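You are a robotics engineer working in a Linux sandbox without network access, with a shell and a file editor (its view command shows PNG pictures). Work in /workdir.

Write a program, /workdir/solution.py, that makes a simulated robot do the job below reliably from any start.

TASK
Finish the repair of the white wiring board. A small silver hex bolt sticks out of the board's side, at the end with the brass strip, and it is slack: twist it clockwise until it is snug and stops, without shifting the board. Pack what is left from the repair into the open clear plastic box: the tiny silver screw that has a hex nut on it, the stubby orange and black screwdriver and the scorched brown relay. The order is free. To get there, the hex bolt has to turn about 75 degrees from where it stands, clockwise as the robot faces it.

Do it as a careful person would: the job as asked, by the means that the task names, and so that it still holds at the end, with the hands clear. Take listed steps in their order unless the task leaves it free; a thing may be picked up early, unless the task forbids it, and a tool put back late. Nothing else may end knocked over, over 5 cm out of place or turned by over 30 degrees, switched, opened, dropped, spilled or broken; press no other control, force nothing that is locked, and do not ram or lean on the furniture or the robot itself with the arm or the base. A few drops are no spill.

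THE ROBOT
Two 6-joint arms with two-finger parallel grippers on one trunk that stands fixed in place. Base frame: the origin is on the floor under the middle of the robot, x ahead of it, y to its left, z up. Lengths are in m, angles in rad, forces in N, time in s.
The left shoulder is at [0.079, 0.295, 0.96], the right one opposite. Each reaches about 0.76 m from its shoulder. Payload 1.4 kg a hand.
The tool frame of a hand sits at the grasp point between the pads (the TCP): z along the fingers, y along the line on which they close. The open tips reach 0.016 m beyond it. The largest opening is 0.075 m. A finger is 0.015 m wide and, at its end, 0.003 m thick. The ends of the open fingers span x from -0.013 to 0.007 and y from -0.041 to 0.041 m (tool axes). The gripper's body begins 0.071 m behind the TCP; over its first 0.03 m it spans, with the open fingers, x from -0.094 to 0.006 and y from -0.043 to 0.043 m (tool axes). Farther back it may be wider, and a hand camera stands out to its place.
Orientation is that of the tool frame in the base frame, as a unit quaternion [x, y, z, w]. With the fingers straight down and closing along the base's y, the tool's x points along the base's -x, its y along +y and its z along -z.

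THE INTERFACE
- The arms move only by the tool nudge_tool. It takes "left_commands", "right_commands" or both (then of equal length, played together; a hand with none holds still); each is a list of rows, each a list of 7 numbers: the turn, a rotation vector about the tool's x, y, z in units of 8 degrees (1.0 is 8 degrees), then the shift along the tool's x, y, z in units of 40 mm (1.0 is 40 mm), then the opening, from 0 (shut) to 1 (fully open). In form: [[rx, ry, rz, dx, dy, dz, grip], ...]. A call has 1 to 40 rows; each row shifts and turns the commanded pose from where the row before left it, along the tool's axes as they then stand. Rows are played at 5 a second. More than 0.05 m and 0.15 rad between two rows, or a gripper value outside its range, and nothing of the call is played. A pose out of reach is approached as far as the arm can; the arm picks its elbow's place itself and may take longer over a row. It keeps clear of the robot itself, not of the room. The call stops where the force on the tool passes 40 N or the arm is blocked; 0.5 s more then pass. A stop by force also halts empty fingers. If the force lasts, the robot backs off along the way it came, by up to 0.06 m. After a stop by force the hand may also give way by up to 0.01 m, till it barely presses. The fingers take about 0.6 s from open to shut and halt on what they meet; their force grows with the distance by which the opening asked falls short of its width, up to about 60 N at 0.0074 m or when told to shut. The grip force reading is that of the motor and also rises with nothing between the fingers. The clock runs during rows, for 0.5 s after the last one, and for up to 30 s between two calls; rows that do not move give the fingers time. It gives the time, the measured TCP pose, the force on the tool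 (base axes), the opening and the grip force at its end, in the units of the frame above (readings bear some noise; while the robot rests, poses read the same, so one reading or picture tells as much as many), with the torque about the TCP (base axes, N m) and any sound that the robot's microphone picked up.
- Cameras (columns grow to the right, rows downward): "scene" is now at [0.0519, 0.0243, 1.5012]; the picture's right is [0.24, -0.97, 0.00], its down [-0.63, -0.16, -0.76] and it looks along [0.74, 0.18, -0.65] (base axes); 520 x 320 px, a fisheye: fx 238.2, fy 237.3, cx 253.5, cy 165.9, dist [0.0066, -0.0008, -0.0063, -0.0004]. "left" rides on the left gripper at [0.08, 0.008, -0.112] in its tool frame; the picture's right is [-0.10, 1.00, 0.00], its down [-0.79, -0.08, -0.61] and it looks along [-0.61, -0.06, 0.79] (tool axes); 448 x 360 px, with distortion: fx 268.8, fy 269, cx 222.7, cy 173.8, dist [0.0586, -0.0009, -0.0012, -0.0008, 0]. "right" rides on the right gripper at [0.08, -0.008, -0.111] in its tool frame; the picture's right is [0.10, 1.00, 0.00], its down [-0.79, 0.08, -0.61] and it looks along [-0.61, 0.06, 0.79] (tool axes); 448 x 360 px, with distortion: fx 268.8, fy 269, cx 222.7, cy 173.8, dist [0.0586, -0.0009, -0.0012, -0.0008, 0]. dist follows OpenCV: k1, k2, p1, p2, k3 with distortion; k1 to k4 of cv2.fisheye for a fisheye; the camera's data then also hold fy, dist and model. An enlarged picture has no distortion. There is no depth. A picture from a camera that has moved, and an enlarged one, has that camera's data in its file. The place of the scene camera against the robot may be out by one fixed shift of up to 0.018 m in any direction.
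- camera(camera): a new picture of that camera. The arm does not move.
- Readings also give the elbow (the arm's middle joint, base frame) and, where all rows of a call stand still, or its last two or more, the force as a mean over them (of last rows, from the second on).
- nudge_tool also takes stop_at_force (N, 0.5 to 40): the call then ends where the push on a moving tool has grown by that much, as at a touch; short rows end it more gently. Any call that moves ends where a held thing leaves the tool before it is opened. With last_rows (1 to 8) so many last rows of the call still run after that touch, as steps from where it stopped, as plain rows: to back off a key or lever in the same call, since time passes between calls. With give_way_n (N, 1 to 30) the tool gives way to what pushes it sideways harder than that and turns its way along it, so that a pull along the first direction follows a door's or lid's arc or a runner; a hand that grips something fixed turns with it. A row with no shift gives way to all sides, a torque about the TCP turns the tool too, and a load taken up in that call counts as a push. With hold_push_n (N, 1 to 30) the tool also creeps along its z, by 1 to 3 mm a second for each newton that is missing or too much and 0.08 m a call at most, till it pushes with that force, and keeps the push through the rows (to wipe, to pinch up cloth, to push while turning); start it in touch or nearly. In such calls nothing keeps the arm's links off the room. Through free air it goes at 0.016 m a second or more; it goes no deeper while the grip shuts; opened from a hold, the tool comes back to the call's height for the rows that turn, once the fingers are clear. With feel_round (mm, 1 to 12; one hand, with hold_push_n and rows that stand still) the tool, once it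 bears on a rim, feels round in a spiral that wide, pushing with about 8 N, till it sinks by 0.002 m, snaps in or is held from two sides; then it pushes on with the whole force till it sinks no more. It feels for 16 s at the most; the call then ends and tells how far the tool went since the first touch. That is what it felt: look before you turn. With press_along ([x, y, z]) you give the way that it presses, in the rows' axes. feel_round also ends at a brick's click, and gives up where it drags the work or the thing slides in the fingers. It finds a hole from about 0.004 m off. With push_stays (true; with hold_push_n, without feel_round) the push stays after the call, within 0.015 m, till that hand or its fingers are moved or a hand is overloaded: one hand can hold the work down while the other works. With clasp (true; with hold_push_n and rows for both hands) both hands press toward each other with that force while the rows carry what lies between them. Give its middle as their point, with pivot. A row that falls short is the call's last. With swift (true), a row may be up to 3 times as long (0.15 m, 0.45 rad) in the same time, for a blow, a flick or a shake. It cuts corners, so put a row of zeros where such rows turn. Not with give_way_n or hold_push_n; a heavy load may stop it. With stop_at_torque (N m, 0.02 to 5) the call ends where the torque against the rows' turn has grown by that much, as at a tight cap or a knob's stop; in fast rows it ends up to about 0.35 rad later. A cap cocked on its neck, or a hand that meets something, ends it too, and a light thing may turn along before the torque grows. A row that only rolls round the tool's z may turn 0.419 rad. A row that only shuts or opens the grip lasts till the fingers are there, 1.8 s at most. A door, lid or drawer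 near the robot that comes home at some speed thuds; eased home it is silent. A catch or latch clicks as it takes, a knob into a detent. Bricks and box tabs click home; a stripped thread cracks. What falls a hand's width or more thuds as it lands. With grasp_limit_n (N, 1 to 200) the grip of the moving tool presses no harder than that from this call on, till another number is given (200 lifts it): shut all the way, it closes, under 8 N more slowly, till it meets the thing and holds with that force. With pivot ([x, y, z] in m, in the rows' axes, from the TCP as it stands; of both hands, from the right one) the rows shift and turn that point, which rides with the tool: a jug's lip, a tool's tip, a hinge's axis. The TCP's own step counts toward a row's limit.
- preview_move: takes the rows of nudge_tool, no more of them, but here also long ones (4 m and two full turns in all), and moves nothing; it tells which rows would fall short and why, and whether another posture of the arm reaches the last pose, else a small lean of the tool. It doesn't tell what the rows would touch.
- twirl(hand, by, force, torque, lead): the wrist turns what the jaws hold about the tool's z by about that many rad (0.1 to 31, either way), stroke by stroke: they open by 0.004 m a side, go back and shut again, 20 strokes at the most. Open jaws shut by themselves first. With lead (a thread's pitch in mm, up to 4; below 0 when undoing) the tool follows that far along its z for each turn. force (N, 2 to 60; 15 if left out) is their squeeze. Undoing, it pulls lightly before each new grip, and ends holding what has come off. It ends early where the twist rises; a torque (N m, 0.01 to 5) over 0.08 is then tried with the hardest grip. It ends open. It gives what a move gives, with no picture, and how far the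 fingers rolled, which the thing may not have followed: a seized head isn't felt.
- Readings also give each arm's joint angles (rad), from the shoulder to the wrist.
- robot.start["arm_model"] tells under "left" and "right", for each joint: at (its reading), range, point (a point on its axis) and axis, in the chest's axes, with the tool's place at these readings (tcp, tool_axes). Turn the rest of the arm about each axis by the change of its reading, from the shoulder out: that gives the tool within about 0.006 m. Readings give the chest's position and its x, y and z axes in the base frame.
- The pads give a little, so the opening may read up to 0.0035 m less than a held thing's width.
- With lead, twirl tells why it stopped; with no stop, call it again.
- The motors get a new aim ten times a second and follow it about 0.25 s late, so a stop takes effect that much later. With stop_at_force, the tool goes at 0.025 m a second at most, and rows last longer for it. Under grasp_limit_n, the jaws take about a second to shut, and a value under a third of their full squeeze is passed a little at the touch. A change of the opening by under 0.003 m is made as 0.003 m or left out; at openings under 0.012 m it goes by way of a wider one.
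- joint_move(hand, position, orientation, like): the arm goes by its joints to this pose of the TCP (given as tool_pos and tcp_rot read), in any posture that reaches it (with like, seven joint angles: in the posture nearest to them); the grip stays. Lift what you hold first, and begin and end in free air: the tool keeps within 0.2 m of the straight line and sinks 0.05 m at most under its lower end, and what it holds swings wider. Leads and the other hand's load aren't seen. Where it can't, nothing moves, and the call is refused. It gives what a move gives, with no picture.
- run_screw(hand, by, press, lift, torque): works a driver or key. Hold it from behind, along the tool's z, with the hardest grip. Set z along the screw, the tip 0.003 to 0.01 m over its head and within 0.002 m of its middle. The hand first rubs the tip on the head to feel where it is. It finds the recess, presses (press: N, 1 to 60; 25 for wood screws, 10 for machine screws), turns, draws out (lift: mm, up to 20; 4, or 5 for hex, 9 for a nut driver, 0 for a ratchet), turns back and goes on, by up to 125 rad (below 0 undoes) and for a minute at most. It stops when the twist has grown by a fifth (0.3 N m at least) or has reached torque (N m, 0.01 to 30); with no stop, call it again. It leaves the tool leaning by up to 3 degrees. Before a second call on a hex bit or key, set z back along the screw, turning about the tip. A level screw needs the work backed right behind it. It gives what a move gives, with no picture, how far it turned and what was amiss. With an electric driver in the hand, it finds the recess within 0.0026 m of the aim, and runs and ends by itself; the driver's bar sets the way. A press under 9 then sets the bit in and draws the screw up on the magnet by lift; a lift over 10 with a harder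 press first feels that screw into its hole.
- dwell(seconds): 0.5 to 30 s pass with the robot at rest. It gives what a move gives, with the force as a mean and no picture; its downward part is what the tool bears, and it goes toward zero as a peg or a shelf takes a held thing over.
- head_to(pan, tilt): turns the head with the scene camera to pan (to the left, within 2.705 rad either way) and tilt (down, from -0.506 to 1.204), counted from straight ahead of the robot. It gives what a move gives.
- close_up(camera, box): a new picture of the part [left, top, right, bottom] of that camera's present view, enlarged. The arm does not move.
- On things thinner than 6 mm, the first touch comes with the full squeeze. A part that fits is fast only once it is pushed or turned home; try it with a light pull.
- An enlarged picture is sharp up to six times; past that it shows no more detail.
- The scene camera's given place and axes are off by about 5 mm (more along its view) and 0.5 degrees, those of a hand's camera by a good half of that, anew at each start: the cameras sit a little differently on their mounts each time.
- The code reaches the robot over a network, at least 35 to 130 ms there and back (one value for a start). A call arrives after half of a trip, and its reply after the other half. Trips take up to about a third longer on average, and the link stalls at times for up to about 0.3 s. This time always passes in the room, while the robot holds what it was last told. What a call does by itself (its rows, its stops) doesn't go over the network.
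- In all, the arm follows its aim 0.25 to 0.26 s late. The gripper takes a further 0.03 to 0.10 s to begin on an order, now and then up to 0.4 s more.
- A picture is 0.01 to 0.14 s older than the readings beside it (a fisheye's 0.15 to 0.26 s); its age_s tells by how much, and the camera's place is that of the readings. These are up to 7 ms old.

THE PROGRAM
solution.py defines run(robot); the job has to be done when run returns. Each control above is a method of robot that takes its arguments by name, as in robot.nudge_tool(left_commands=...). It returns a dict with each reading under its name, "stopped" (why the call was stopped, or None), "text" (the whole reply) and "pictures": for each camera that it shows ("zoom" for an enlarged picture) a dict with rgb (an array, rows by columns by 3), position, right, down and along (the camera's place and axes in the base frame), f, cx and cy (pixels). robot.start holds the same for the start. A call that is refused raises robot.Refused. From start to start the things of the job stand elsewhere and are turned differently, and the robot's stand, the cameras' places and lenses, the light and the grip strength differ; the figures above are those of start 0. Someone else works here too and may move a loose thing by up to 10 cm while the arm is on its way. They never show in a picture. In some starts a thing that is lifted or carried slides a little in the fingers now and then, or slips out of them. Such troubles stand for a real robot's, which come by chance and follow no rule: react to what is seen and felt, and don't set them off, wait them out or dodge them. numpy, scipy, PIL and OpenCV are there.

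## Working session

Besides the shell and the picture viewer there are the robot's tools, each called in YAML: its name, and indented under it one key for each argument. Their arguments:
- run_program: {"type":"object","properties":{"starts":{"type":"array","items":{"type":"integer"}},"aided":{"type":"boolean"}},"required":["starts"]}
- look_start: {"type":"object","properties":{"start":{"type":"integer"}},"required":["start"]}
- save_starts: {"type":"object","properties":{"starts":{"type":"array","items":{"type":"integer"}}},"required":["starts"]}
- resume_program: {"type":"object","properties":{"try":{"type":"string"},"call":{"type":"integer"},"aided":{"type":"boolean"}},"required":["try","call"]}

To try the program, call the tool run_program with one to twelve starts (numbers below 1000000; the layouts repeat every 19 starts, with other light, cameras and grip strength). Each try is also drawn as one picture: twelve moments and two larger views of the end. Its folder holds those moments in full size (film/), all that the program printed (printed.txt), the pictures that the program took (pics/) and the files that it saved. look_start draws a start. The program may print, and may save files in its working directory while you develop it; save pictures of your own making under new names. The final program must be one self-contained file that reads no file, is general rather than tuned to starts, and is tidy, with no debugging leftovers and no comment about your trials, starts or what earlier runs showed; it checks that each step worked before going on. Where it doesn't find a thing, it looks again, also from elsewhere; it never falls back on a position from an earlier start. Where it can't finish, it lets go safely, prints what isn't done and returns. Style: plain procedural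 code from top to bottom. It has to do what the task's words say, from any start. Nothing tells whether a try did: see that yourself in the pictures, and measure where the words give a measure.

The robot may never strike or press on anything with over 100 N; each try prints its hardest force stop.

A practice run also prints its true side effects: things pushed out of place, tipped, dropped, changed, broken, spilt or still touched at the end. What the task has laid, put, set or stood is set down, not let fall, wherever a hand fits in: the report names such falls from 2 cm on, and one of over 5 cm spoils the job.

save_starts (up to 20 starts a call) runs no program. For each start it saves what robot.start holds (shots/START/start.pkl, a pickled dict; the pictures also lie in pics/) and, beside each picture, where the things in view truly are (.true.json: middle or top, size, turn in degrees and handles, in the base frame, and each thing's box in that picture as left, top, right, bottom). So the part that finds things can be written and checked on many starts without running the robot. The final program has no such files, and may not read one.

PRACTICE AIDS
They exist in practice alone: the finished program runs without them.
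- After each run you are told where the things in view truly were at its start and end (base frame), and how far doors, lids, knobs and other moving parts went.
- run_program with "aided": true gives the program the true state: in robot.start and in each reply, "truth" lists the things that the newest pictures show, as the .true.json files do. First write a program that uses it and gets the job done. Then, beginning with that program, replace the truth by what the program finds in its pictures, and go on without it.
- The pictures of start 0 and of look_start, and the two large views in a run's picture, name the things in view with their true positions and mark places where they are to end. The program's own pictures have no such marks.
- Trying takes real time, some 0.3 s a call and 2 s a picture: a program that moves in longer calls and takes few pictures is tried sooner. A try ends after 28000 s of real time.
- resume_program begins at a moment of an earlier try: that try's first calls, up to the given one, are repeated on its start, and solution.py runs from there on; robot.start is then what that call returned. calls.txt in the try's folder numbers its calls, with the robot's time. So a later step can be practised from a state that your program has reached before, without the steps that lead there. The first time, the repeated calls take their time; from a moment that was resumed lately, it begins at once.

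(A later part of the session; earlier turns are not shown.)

run_program:
  starts: [1,14,9,16]

```text
start 1: the program ran to its end; ended at 422 s after 206 calls; force stops 0; side effects: none; picture: runs/014_start1/film.png
truly, at the start (base frame, m): hex bolt middle [0.307, -0.17, 0.714], turned to 75.0 degrees (shut 0.0, open 1800.0); spare screw with nut middle [0.506, 0.192, 0.712], turned -177.0 degrees; lidded parts box middle [0.51, -0.037, 0.735], turned -173.0 degrees; stubby screwdriver middle [0.577, 0.149, 0.721], turned -151.0 degrees; scorched relay middle [0.687, 0.126, 0.716], turned 65.0 degrees; plug-in relay middle [0.366, -0.227, 0.767], turned 176.0 degrees; plug-in relay middle [0.389, -0.229, 0.767], turned 176.0 degrees; plug-in relay middle [0.413, -0.23, 0.767], turned 176.0 degrees; ninth front relay base middle [0.366, -0.227, 0.739], slid to 0.0 (shut 0.0, open 0.0); eighth front relay base middle [0.389, -0.229, 0.739], slid to 0.0 (shut 0.0, open 0.0); seventh front relay base middle [0.413, -0.23, 0.739], slid to 0.0 (shut 0.0, open 0.0); yellow wire length middle [0.359, -0.268, 0.744], turned to -0.0 degrees (shut 0.0, open 110.0); sixth front relay base middle [0.439, -0.232, 0.738], slid to -0.0 (shut 0.0, open 0.0); black wire length middle [0.382, -0.27, 0.744], turned to -0.1 degrees (shut 0.0, open 110.0); black wire length middle [0.391, -0.271, 0.744], turned to -0.0 degrees (shut 0.0, open 110.0); yellow wire length middle [0.351, -0.295, 0.757], turned to 0.0 degrees (shut 0.0, open 110.0)
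truly, at the end (base frame, m): spare screw with nut middle [0.456, -0.052, 0.714], turned -152.0 degrees; lidded parts box middle [0.509, -0.039, 0.735], turned -174.0 degrees; stubby screwdriver middle [0.531, -0.045, 0.725], turned -154.0 degrees; scorched relay middle [0.486, -0.033, 0.72], turned -180.0 degrees
truly, parts that move: hex bolt turns from 0 (shut) to 1800 (open) degrees: 75 at the start, -0 to 75 on the way, -0 at the end; ninth front relay base slides from 0 (shut) to 0 (open) mm: 0 at the start, 0 to 0 on the way, 0 at the end; eighth front relay base slides from 0 (shut) to 0 (open) mm: 0 at the start, 0 to 0 on the way, 0 at the end; seventh front relay base slides from 0 (shut) to 0 (open) mm: 0 at the start, 0 to 0 on the way, -0 at the end; yellow wire length turns from 0 (shut) to 110 (open) degrees: -0 at the start, -1.1 to -0 on the way, -1.1 at the end; sixth front relay base slides from 0 (shut) to 0 (open) mm: -0 at the start, -0 to -0 on the way, -0 at the end; black wire length turns from 0 (shut) to 110 (open) degrees: -0.1 at the start, -0.3 to -0.1 on the way, -0.3 at the end; black wire length turns from 0 (shut) to 110 (open) degrees: -0 at the start, -0 to -0 on the way, -0 at the end
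.9 -1.6 -0.6] [-0. -0. -0.] [5.4, -4.6, -0.4] 0.0352 #58
  at [ 2.1 -1.1 -0.6] [-0. -0. -0.] [4.0, -2.2, -0.5] 0.0442 #60
survey -6.15 [ 291 -184   -3] box [499 -50   7] 0.64
things screwdriver [545 -44 212] 0.61 relay [674 120 252] 0.8 screw [493 181   0] 0.87
grasp plan relay [ 1  0 45  0  1 11] 0.33
locate [90 90 90] [-12  -8  -4] [2 0 0]
 saw 0.77 [ 1  1 -2]
locate [89 89 89] [-13  -9  -4] [2 1 0]
 saw 0.33 [0 2 2]
  at [ 1.5 -0.5 -1.8] [-0. -0. -0.] [-5.9, 0.6, 1.7] 0.0603 #80
grip 41.4
release plan [-22   4   3 -89 -17   0] 0.15
locate [72 72 72] [-9 -7 -5] [3 0 0]
 saw 0.55 [2 2 2]
locate [78 78 78] [-9 -8 -5] [ 3 -1  1]
 saw 0.41 [-2  0 -1]
  at [ 0.   0.2 -0.2] [-0.  0.  0.] [1.3, -0.3, 0.9] 0.0414 #91
  at [-0.1  0.3 -0.6] [-0.  0.  0.] [-2.0, 1.3, 2.2] 0.0504 #93
survey -6.15 [ 291 -184   -3] box [499 -50   6] 0.67
things screwdriver [544 -44 212] 0.61 screw [493 181   0] 0.86
grasp plan screw [ 0 -7  7  0  1 11] 0.47
locate [97 97 97] [-11  -7  -1] [2 0 0]
 saw 0.61 [0 3 0]
locate [99 99 99] [-11  -8  -3] [ 2 -1  0]
 saw 0.46 [-1  2  0]
  at [-0.   0.6 -0.8] [0. 0. 0.] [-0.5, 0.1, 1.5] 0.0283 #113
grip 9.2
release plan [-56  -5   6  -1   1 -10] 0.38
locate [95 95 95] [-10  -3  -2] [ 3 -1  0]
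 saw 0.63 [-1  2  0]
locate [94 94 94] [-9 -3 -4] [ 2 -1 -1]
 saw 0.34 [ 1 -1  0]
  at [ 0.8 -0.1 -1.2] [0. 0. 0.] [-4.6, 3.8, 1.2] 0.0092 #124
  at [ 1.7 -0.7 -0.2] [ 0.  0. -0.] [-5.2, 4.3, 1.4] 0.0182 #126
survey -6.15 [ 291 -184   -3] box [499 -50   6] 0.66
things screwdriver [544 -44 212] 0.61
survey -6.15 [ 291 -184   -3] box [499 -50   7] 0.67
things screwdriver [544 -44 214] 0.61
swing plan [ 37 -69 -62] 5.37
bolt seen [  6 -15   6] 0.65
sw -62 fl 47 st 0 gain 0.0 sum 0.0 off [ 4.3  0.3 -0.7]
sw -63 fl 47 st 0 gain 0.1 sum 0.1 off [1.6 5.1 3.9]
sw -62 fl 47 st 0 gain -0.4 sum -0.3 off [-0.8  0.  -0.6]
sw -46 fl 11 st 16 gain 23.6 sum 23.3 off [ 1.1 -0.5 -1.5]
sw -33 fl 27 st 16 gain 15.9 sum 39.3 off [0.1 0.8 1. ]
sw -17 fl 43 st 16 gain 16.2 sum 55.5 off [1.  1.2 3.3]
sw -1 fl 60 st 16 gain 16.6 sum 72.1 off [0.9 0.1 1.5]
sw -60 fl 59 st 0 gain -0.8 sum 71.2 off [-5.8 -2.3 -5.9]
sw -62 fl 59 st 0 gain 0.3 sum 71.6 off [-0.5 -0.6  0.4]
sw -52 fl 2 st 10 gain 3.2 sum 74.8 off [-0.2  0.  -0. ]
sw -51 fl 2 st 6 gain -0.2 sum 74.7 off [0.5 0.9 0.5]
survey -6.15 [ 291 -184   -3] box [499 -50   6] 0.67
things screwdriver [544 -44 212] 0.61
The bolt is snug and the three things are in the box.
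real s 922 {'nudge': 793, 'close': 51, 'head_': 1, 'dwell': 6}

start 14: the program ran to its end; ended at 360 s after 189 calls; force stops 0; side effects: none; picture: runs/014_start14/film.png
truly, at the start (base frame, m): hex bolt middle [0.328, 0.18, 0.714], turned to 75.0 degrees (shut 0.0, open 1800.0); lidded parts box middle [0.325, 0.43, 0.735], turned 133.0 degrees; scorched relay middle [0.298, 0.66, 0.716], turned 121.0 degrees; half-connected wire middle [0.448, 0.38, 0.732], turned -128.0 degrees; yellow wire length middle [0.469, 0.39, 0.742], turned to 0.0 degrees (shut 0.0, open 110.0); half-connected wire middle [0.459, 0.402, 0.731], turned -128.0 degrees; yellow wire length middle [0.472, 0.398, 0.74], turned to 0.0 degrees (shut 0.0, open 110.0); plug-in relay middle [0.409, 0.196, 0.767], turned -128.0 degrees; half-connected wire middle [0.44, 0.384, 0.723], turned -128.0 degrees; half-connected wire middle [0.453, 0.392, 0.729], turned -128.0 degrees; white wire length middle [0.464, 0.391, 0.731], turned to -0.0 degrees (shut 0.0, open 110.0); half-connected wire middle [0.465, 0.416, 0.725], turned -128.0 degrees; blue wire length middle [0.438, 0.357, 0.725], turned to 0.0 degrees (shut 0.0, open 110.0); yellow wire length middle [0.435, 0.388, 0.715], turned to 0.0 degrees (shut 0.0, open 110.0); yellow wire length middle [0.456, 0.145, 0.757], turned to 0.0 degrees (shut 0.0, open 110.0); yellow wire length middle [0.468, 0.4, 0.728], turned to -0.0 degrees (shut 0.0, open 110.0)
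truly, at the end (base frame, m): hex bolt middle [0.33, 0.176, 0.714], turned to -0.0 degrees (shut 0.0, open 1800.0); lidded parts box middle [0.325, 0.43, 0.735], turned 133.0 degrees; stubby screwdriver middle [0.308, 0.439, 0.725], turned -59.0 degrees; scorched relay middle [0.354, 0.412, 0.72], turned -54.0 degrees; lid middle [-0.063, 0.647, 0.723], turned 142.0 degrees; cross-head screwdriver middle [-0.133, 0.868, 0.719], turned 142.0 degrees; tester dial middle [0.089, 0.846, 0.757], turned to 0.0 degrees (shut 0.0, open 80.0); tester relay base middle [0.151, 0.841, 0.76], slid to 0.0 (shut 0.0, open 0.0); relay tester middle [0.161, 0.834, 0.726], turned 142.0 degrees; nine volt battery middle [0.134, 0.9, 0.773], turned 142.0 degrees; battery holder middle [0.134, 0.9, 0.753], slid to 0.0 (shut 0.0, open 0.0)
truly, parts that move: hex bolt turns from 0 (shut) to 1800 (open) degrees: 75 at the start, -0 to 75 on the way, -0 at the end; yellow wire length turns from 0 (shut) to 110 (open) degrees: 0 at the start, 0 to 0 on the way, 0 at the end; yellow wire length turns from 0 (shut) to 110 (open) degrees: 0 at the start, 0 to 0 on the way, 0 at the end; white wire length turns from 0 (shut) to 110 (open) degrees: -0 at the start, -0 to -0 on the way, -0 at the end; blue wire length turns from 0 (shut) to 110 (open) degrees: 0 at the start, 0 to 0 on the way, 0 at the end; yellow wire length turns from 0 (shut) to 110 (open) degrees: 0 at the start, 0 to 0 on the way, 0 at the end; yellow wire length turns from 0 (shut) to 110 (open) degrees: 0 at the start, 0 to 0 on the way, 0 at the end; yellow wire length turns from 0 (shut) to 110 (open) degrees: -0 at the start, -0 to -0 on the way, -0 at the end
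1] [-0.  0.  0.] [-0.8, -0.6, 1.1] 0.0439 #43
survey 1.05 [329 171  52] box [332 425 133] 0.62
things screwdriver [300 456 297] 0.56 relay [303 661 307] 0.83 screw [211 499   0] 0.78
grasp plan relay [ 1  0 19  0  1 11] 0.1
locate [81 81 81] [ 5 -4 -1] [-1  0 -1]
 saw 0.65 [0 0 0]
locate [84 84 84] [ 5 -5 -1] [-1  0 -1]
 saw 0.83 [0 1 0]
  at [-0.4 -1.7 -1. ] [-0. -0.  0.] [0.8, 0.7, -2.0] 0.0598 #63
grip 41.4
release plan [-26   0   3 -94   5   0] 0.07
locate [88 88 88] [ 8 -3  0] [1 0 0]
 saw 0.39 [0 1 0]
locate [89 89 89] [ 7 -2  0] [1 0 0]
 saw 0.25 [-1  1  0]
  at [2.3 1.8 3.9] [ 0. -1.  0.] [-3.3, -2.0, 9.9] 0.0414 #74
  at [2.7 1.6 4.4] [ 0. -0.  0.] [-0.5, -0.6, 1.0] 0.0504 #76
survey 1.05 [329 171  52] box [332 426 133] 0.66
things screwdriver [308 461 288] 0.58 screw [211 499   0] 0.78
grasp plan screw [ 0 95  7  0  1 11] 0.65
locate [90 90 90] [ 6 -5  1] [ 0  0 -1]
 saw 0.82 [1 0 0]
locate [90 90 90] [ 5 -4  0] [ 0  0 -1]
 saw 0.59 [0 1 0]
  at [-0.4 -0.5 -0.7] [-0. -0. -0.] [-0.8, 0.4, 1.7] 0.0283 #94
grip 9.0
release plan [   3   -9    6 -181    4    7] 0.37
locate [81 81 81] [ 6 -4  1] [0 1 0]
 saw 0.73 [-1  2 -2]
locate [88 88 88] [ 7 -3  1] [ 0  0 -1]
 saw 0.48 [-1  3  0]
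  at [-0.3 -0.2 -1.3] [-0. -0.  0.] [-0.7, -0.5, 1.8] 0.009 #104
  at [-0.2  0.5 -1.7] [-0. -0.  0.] [0.7, -0.6, 2.0] 0.0181 #106
survey 1.05 [329 171  52] box [332 426 133] 0.61
things screwdriver [309 462 297] 0.65
survey 1.05 [329 171  52] box [332 426 133] 0.61
things screwdriver [307 462 298] 0.65
swing plan [ 44 -24  10] 0.01
bolt seen [-3 -4 -2] 0.55
sw 10 fl 46 st 0 gain 0.0 sum 0.0 off [ 2.5  0.6 -0. ]
sw -15 fl 46 st 0 gain 0.1 sum 0.1 off [-0.5 -3.1 13.9]
sw -14 fl 45 st 0 gain 0.0 sum 0.2 off [ 3.  -0.7  2. ]
sw 2 fl 1 st 16 gain 15.8 sum 15.9 off [1.1 0.  0.2]
sw 17 fl 15 st 16 gain 14.0 sum 29.9 off [-1.  -2.3 -2.9]
sw 31 fl 30 st 16 gain 14.0 sum 43.9 off [-1.8  2.4 -4.3]
sw 30 fl 30 st 0 gain 0.1 sum 43.9 off [-1.7 -1.8 -3.1]
sw 46 fl 46 st 16 gain 15.8 sum 59.8 off [-0.7  0.6 -1.1]
sw -15 fl 44 st 0 gain -1.8 sum 58.0 off [ 2.5 -1.6 15.6]
sw -16 fl 45 st 0 gain 0.8 sum 58.8 off [1.  0.4 4.5]
sw -15 fl 45 st 0 gain 0.7 sum 59.5 off [-0.6 -0.6 -1.1]
sw 1 fl 0 st 16 gain 14.8 sum 74.3 off [ 2.2 -0.1  0.4]
sw 7 fl 2 st 7 gain 1.9 sum 76.2 off [-0.5 -0.5 -1.9]
survey 1.05 [330 166  52] box [332 426 133] 0.61
things screwdriver [308 462 297] 0.65
The bolt is snug and the three things are in the box.
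real s 957 {'nudge': 838, 'close': 47, 'head_': 2, 'dwell': 6}

start 9: the program ran to its end; ended at 371 s after 187 calls; force stops 0; side effects: none; picture: runs/014_start9/film.png
truly, at the start (base frame, m): hex bolt middle [0.341, 0.035, 0.714], turned to 75.0 degrees (shut 0.0, open 1800.0); lidded parts box middle [0.417, 0.264, 0.735], turned -144.0 degrees; stubby screwdriver middle [0.399, 0.379, 0.721], turned 46.0 degrees; scorched relay middle [0.419, 0.51, 0.716], turned 108.0 degrees; plug-in relay middle [0.423, 0.033, 0.767], turned -141.0 degrees; plug-in relay middle [0.441, 0.048, 0.767], turned -141.0 degrees; ninth front relay base middle [0.423, 0.033, 0.739], slid to 0.0 (shut 0.0, open 0.0); plug-in relay middle [0.459, 0.062, 0.767], turned -141.0 degrees; yellow wire length middle [0.458, -0.027, 0.757], turned to 0.0 degrees (shut 0.0, open 110.0); yellow wire length middle [0.446, -0.002, 0.744], turned to -0.0 degrees (shut 0.0, open 110.0); eighth front relay base middle [0.441, 0.048, 0.739], slid to 0.0 (shut 0.0, open 0.0); black wire length middle [0.464, 0.013, 0.744], turned to -0.1 degrees (shut 0.0, open 110.0); black wire length middle [0.476, -0.013, 0.753], turned to -0.0 degrees (shut 0.0, open 110.0); yellow wire length middle [0.486, -0.047, 0.767], turned to 0.0 degrees (shut 0.0, open 110.0); black wire length middle [0.46, -0.005, 0.734], turned to 0.0 degrees (shut 0.0, open 110.0); black wire length middle [0.471, 0.018, 0.744], turned to -0.0 degrees (shut 0.0, open 110.0)
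truly, at the end (base frame, m): lidded parts box middle [0.419, 0.266, 0.735], turned -144.0 degrees; stubby screwdriver middle [0.412, 0.251, 0.725], turned 35.0 degrees; scorched relay middle [0.437, 0.29, 0.727], turned -54.0 degrees; lid middle [0.064, 0.577, 0.723], turned 129.0 degrees; cross-head screwdriver middle [0.044, 0.809, 0.719], turned 129.0 degrees; tester dial middle [0.256, 0.738, 0.757], turned to 0.0 degrees (shut 0.0, open 80.0); plug-in relay middle [0.192, 0.81, 0.718], turned 88.0 degrees
truly, parts that move: hex bolt turns from 0 (shut) to 1800 (open) degrees: 75 at the start, -0 to 75 on the way, -0 at the end; ninth front relay base slides from 0 (shut) to 0 (open) mm: 0 at the start, 0 to 0 on the way, -0 at the end; yellow wire length turns from 0 (shut) to 110 (open) degrees: 0 at the start, 0 to 0 on the way, 0 at the end; yellow wire length turns from 0 (shut) to 110 (open) degrees: -0 at the start, -0.2 to -0 on the way, -0.2 at the end; eighth front relay base slides from 0 (shut) to 0 (open) mm: 0 at the start, 0 to 0 on the way, 0 at the end; black wire length turns from 0 (shut) to 110 (open) degrees: -0.1 at the start, -0.2 to -0.1 on the way, -0.2 at the end; black wire length turns from 0 (shut) to 110 (open) degrees: -0 at the start, -0.1 to -0 on the way, -0.1 at the end; yellow wire length turns from 0 (shut) to 110 (open) degrees: 0 at the start, 0 to 0 on the way, 0 at the end
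.  0.] [-1.9, -0.4, 3.6] 0.0435 #45
survey -6.77 [350  23  39] box [424 257  36] 0.89
things screwdriver [400 233  32] 0.54 relay [423 507 295] 0.79 screw [227 389   0] 0.69
grasp plan relay [ 0  0 15  0 -2 11] 0.14
locate [80 80 80] [3 0 4] [ 2 -1  0]
 saw 0.76 [-1  2 -2]
locate [87 87 87] [3 1 3] [ 2 -1 -1]
 saw 0.46 [-1  1  3]
  at [ 0.8 -0.6 -0.2] [-0. -0.  0.] [0.1, 0.6, 1.0] 0.0465 #65
grip 27.6
release plan [ 31   7   3 -90   0   0] 0.12
locate [77 77 77] [ 3 -2  4] [ 3 -1  1]
 saw 0.7 [-4  7  2]
locate [81 81 81] [ 3 -2  3] [ 3 -1  1]
 saw 0.59 [0 1 0]
  at [ 0.5 -0.8  3.7] [-0.  0. -0.] [-3.1, -0.4, 7.9] 0.0273 #75
  at [ 2.  -0.9  1.1] [-0. -0. -0.] [-1.7, -0.4, 5.3] 0.0363 #77
survey -6.77 [349  23  39] box [425 259  36] 0.88
things screwdriver [402 234  31] 0.53 relay [445 297 130] 0.43 screw [227 389   0] 0.68
grasp plan screw [  0 -45  -2  -1   1  11] 0.55
locate [95 95 95] [ 5 -2  4] [ 1 -1 -1]
 saw 0.69 [-1  3  0]
locate [100  99 100] [ 6 -2  5] [ 1 -1 -1]
 saw 0.51 [-1  1  0]
  at [-1.3 -0.3 -0.6] [-0.  0.  0.] [-0.8, -0.9, 2.3] 0.0285 #96
grip 9.0
release plan [ 9 10  7 -4  9  8] 0.29
locate [80 80 80] [ 7 -8  4] [ 1 -2 -1]
 saw 0.89 [1 0 1]
locate [88 88 88] [ 5 -9  5] [ 1 -2 -1]
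 saw 0.55 [1 1 0]
  at [ 1.1  0.4 22.4] [ 0. -0. -0.] [0.0, -0.7, 1.5] 0.009 #106
  at [ 0.4  1.  23.2] [ 0.  0. -0.] [-0.4, -0.3, 1.4] 0.018 #108
survey -6.77 [350  23  39] box [426 259  35] 0.87
things screwdriver [405 230  36] 0.54 relay [443 288  46] 0.42
survey -6.77 [350  23  39] box [426 259  35] 0.87
things screwdriver [405 230  36] 0.54 relay [443 288  45] 0.43
swing plan [ 45 -35   1] 0.0
bolt seen [ 9 -3 -6] 0.52
sw 1 fl 44 st 0 gain 0.0 sum 0.0 off [ 3.8 -1.  -1.4]
sw -17 fl 44 st 0 gain 0.1 sum 0.1 off [-0.8 -2.5  0.8]
sw 1 fl 59 st 16 gain 14.6 sum 14.7 off [-1.7 -1.  -1.9]
sw 15 fl 14 st 16 gain 14.9 sum 29.6 off [ 0.7 -0.2 -2.6]
sw 30 fl 29 st 16 gain 14.8 sum 44.4 off [-4.1  1.8 -3.1]
sw -29 fl 29 st 0 gain 0.6 sum 45.0 off [0.6 1.  4.7]
sw -22 fl 29 st 0 gain -0.8 sum 44.2 off [ 5.8 -0.5 11.8]
sw -28 fl 29 st 0 gain 0.6 sum 44.8 off [-0.6  1.3  1. ]
sw -11 fl 47 st 16 gain 17.8 sum 62.7 off [ 0.7 -0.  -0. ]
sw 2 fl 59 st 16 gain 11.8 sum 74.5 off [-0.3  0.1 -2.3]
sw 7 fl 59 st 7 gain 0.2 sum 74.6 off [-1.6 -1.3 -3. ]
survey -6.77 [349  23  39] box [426 259  35] 0.87
things screwdriver [405 230  35] 0.54 relay [443 288  45] 0.42
The bolt is snug and the three things are in the box.
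real s 1003 {'nudge': 874, 'close': 56, 'head_': 2, 'dwell': 6}

start 16: the program ran to its end; ended at 475 s after 243 calls; force stops 0; side effects: none; picture: runs/014_start16/film.png
truly, at the start (base frame, m): hex bolt middle [0.639, -0.236, 0.714], turned to 75.0 degrees (shut 0.0, open 1800.0); spare screw with nut middle [0.497, 0.158, 0.712], turned -174.0 degrees; lidded parts box middle [0.657, 0.04, 0.735], turned 33.0 degrees; stubby screwdriver middle [0.64, 0.191, 0.721], turned -139.0 degrees; scorched relay middle [0.703, 0.241, 0.716], turned 110.0 degrees; lid middle [0.346, 0.298, 0.723], turned 131.0 degrees; cross-head screwdriver middle [0.32, 0.529, 0.719], turned 131.0 degrees; tester dial middle [0.534, 0.464, 0.757], turned to 0.0 degrees (shut 0.0, open 80.0); tester relay base middle [0.594, 0.447, 0.76], slid to 0.0 (shut 0.0, open 0.0); relay tester middle [0.602, 0.438, 0.726], turned 131.0 degrees; plug-in relay middle [0.468, 0.534, 0.718], turned 90.0 degrees; nine volt battery middle [0.589, 0.508, 0.773], turned 131.0 degrees; battery holder middle [0.589, 0.508, 0.753], slid to 0.0 (shut 0.0, open 0.0); plug-in relay middle [0.495, 0.56, 0.718], turned 90.0 degrees
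truly, at the end (base frame, m): hex bolt middle [0.638, -0.237, 0.714], turned to 0.0 degrees (shut 0.0, open 1800.0); spare screw with nut middle [0.627, 0.013, 0.713], turned 144.0 degrees; lidded parts box middle [0.655, 0.039, 0.735], turned 32.0 degrees; stubby screwdriver middle [0.672, 0.054, 0.725], turned 175.0 degrees; scorched relay middle [0.647, 0.034, 0.725], turned 55.0 degrees; top drawer middle [0.039, 0.851, 0.729], slid to 0.0 (shut 0.0, open 0.304)
truly, parts that move: hex bolt turns from 0 (shut) to 1800 (open) degrees: 75 at the start, -0 to 75 on the way, 0 at the end; tester dial turns from 0 (shut) to 80 (open) degrees: 0 at the start, 0 to 0 on the way, 0 at the end; tester relay base slides from 0 (shut) to 0 (open) mm: 0 at the start, 0 to 0 on the way, 0 at the end; battery holder slides from 0 (shut) to 0 (open) mm: 0 at the start, 0 to 0 on the way, 0 at the end; top drawer slides from 0 (shut) to 304 (open) mm: 0 at the start, 0 to 0 on the way, 0 at the end; yellow wire length turns from 0 (shut) to 110 (open) degrees: 0 at the start, 0 to 0 on the way, 0 at the end; ninth front relay base slides from 0 (shut) to 0 (open) mm: 0 at the start, 0 to 0 on the way, 0 at the end; white wire length turns from 0 (shut) to 110 (open) degrees: 0 at the start, 0 to 0 on the way, 0 at the end
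   0] 0.59
grasp plan relay [ 0  8 50  1  1 11] 1.36
locate [86 86 86] [-2 17  2] [ 0  1 -3]
 saw 0.75 [-2  3  3]
locate [98 98 97] [-3 14  1] [ 0  0 -3]
 saw 0.64 [1 0 0]
  at [ 0.2 -0.1 -0.7] [-0. -0. -0.] [-7.5, 0.7, 2.0] 0.0513 #110
grip 27.3
release plan [-19   6  12 -79 -10  12] 0.9
locate [80 80 80] [-3 10 -1] [ 1  1 -2]
 saw 0.62 [-1  3  1]
locate [79 79 79] [-5  9  0] [ 1  1 -3]
 saw 0.45 [ 2 -2 -1]
  at [-0.7  0.2 -1.7] [ 0.  0. -0.] [-7.0, 4.1, 2.4] 0.0273 #121
  at [ 3.7 -1.9  3.3] [-0. -1.  0.] [0.8, -0.4, 1.5] 0.0362 #123
survey 3.31 [ 632 -237   40] box [656  40  31] 0.86
things screwdriver [700  52 181] 0.53 relay [654  30 -17] 0.51 screw [494 162   0] 0.58
grasp plan screw [  0 -23  10   0   1  11] 0.9
locate [103 103 103] [-3  8  4] [ 0  1 -2]
 saw 0.63 [1 0 0]
locate [102 102 102] [-4 10  4] [ 0  1 -2]
 saw 0.56 [-1  2  0]
  at [ 1.7 -1.6  0. ] [-0. -0. -0.] [0.0, 0.3, 1.7] 0.0284 #144
grip 9.2
release plan [-37  -9  13 -84  36   0] 0.85
locate [86 86 86] [-3 10  1] [ 0  1 -2]
 saw 0.74 [ 0  2 -1]
locate [69 69 69] [ 0  8 -1] [ 0  1 -3]
 saw 0.3 [ 1 -1  0]
  at [0.3 0.3 1.5] [-0. -0. -0.] [-3.6, 2.3, 1.7] 0.0089 #155
  at [ 1.5 -0.   2.9] [-0. -1. -0.] [0.5, 0.4, 0.0] 0.0178 #157
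survey 3.31 [ 632 -237   40] box [653  39  32] 0.88
things screwdriver [699  54 176] 0.55
survey 3.31 [ 632 -237   40] box [653  39  32] 0.88
things screwdriver [699  54 176] 0.55
swing plan [ 49 -46 -11] 0.01
bolt seen [-2 -4 -4] 0.78
sw -11 fl 46 st 0 gain 0.0 sum 0.0 off [5.3 1.1 1.3]
sw -15 fl 46 st 0 gain 0.4 sum 0.4 off [-3.7 -1.7 -4.8]
sw -14 fl 47 st 0 gain 0.0 sum 0.4 off [-3.1  2.  -6.8]
sw -14 fl 47 st 0 gain 0.1 sum 0.5 off [-1.7 -0.7 -3.7]
sw -14 fl 46 st 0 gain 0.1 sum 0.6 off [-0.2  0.9 -3. ]
sw 3 fl 2 st 16 gain 16.0 sum 16.6 off [-1.2 -0.  -0.7]
sw 19 fl 18 st 16 gain 15.3 sum 31.9 off [ 0.6 -0.5  1.7]
sw -38 fl 18 st 0 gain 0.4 sum 32.3 off [ 5.9 -4.3 16.8]
sw -39 fl 18 st 0 gain -0.4 sum 31.8 off [ 0.9 -0.2  0.3]
sw -23 fl 36 st 16 gain 17.7 sum 49.5 off [-1.4  0.5 -0.5]
sw -9 fl 51 st 16 gain 15.7 sum 65.2 off [ 0.3 -0.5  0.1]
sw 7 fl 1 st 16 gain 10.4 sum 75.6 off [-3.6  1.  -7.9]
sw 1 fl 1 st 0 gain -0.0 sum 75.6 off [-3.3  3.7 -9.8]
sw 1 fl 1 st 0 gain -0.2 sum 75.4 off [-0.5 -0.4 -0.1]
sw 8 fl 1 st 6 gain 0.0 sum 75.4 off [ 0.3 -0.3  0.4]
survey 3.31 [ 625 -238   41] box [653  39  32] 0.88
things screwdriver [699  54 176] 0.55
Not done: the board has not stayed in its place.
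real s 1022 {'nudge': 874, 'close': 64, 'head_': 1, 'dwell': 6}
```

```bash
cd /workdir && ls && ls runs | tail -20 && wc -l p*.py dev.py solution.py
```

```text
D.pkl
bl.py
c1.py
c2.py
chk.py
dev.py
e1.py
e2.py
e3.py
e4.py
ed.py
fr.py
fr2.py
fr3.py
ik2.py
kin.py
lg.py
lib0.py
mk.sh
mont.py
mounts.pkl
ortho.py
p1_base.py
p2_plan.py
p3_pic.py
p4_bolt_see.py
p5_see.py
p5b_things.py
p6_pack.py
p6b_do.py
p7_bolt.py
p8_run.py
pics
rp.py
runs
shots
show.py
solution.py
start0
t1.py
t10.py
t11.py
t12.py
t13.py
t14.py
t15.py
t16.py
t17.py
t18.py
t19.py
t2.py
t20.py
t21.py
t3.py
t4.py
t5.py
t6.py
t7.py
t8.py
t9.py
v
007_start11
007_start16
007_start2
007_start4
007_start9
008_start3
009_start7
009_start8
010_start8
011_start3
012_start0
012_start3
013_start0
013_start10
013_start2
013_start4
014_start1
014_start14
014_start16
014_start9
   146 p1_base.py
   184 p2_plan.py
   121 p3_pic.py
    59 p4_bolt_see.py
   178 p5_see.py
   266 p5b_things.py
   145 p6_pack.py
   249 p6b_do.py
   135 p7_bolt.py
    32 p8_run.py
    57 dev.py
  1572 solution.py
  3144 total
```

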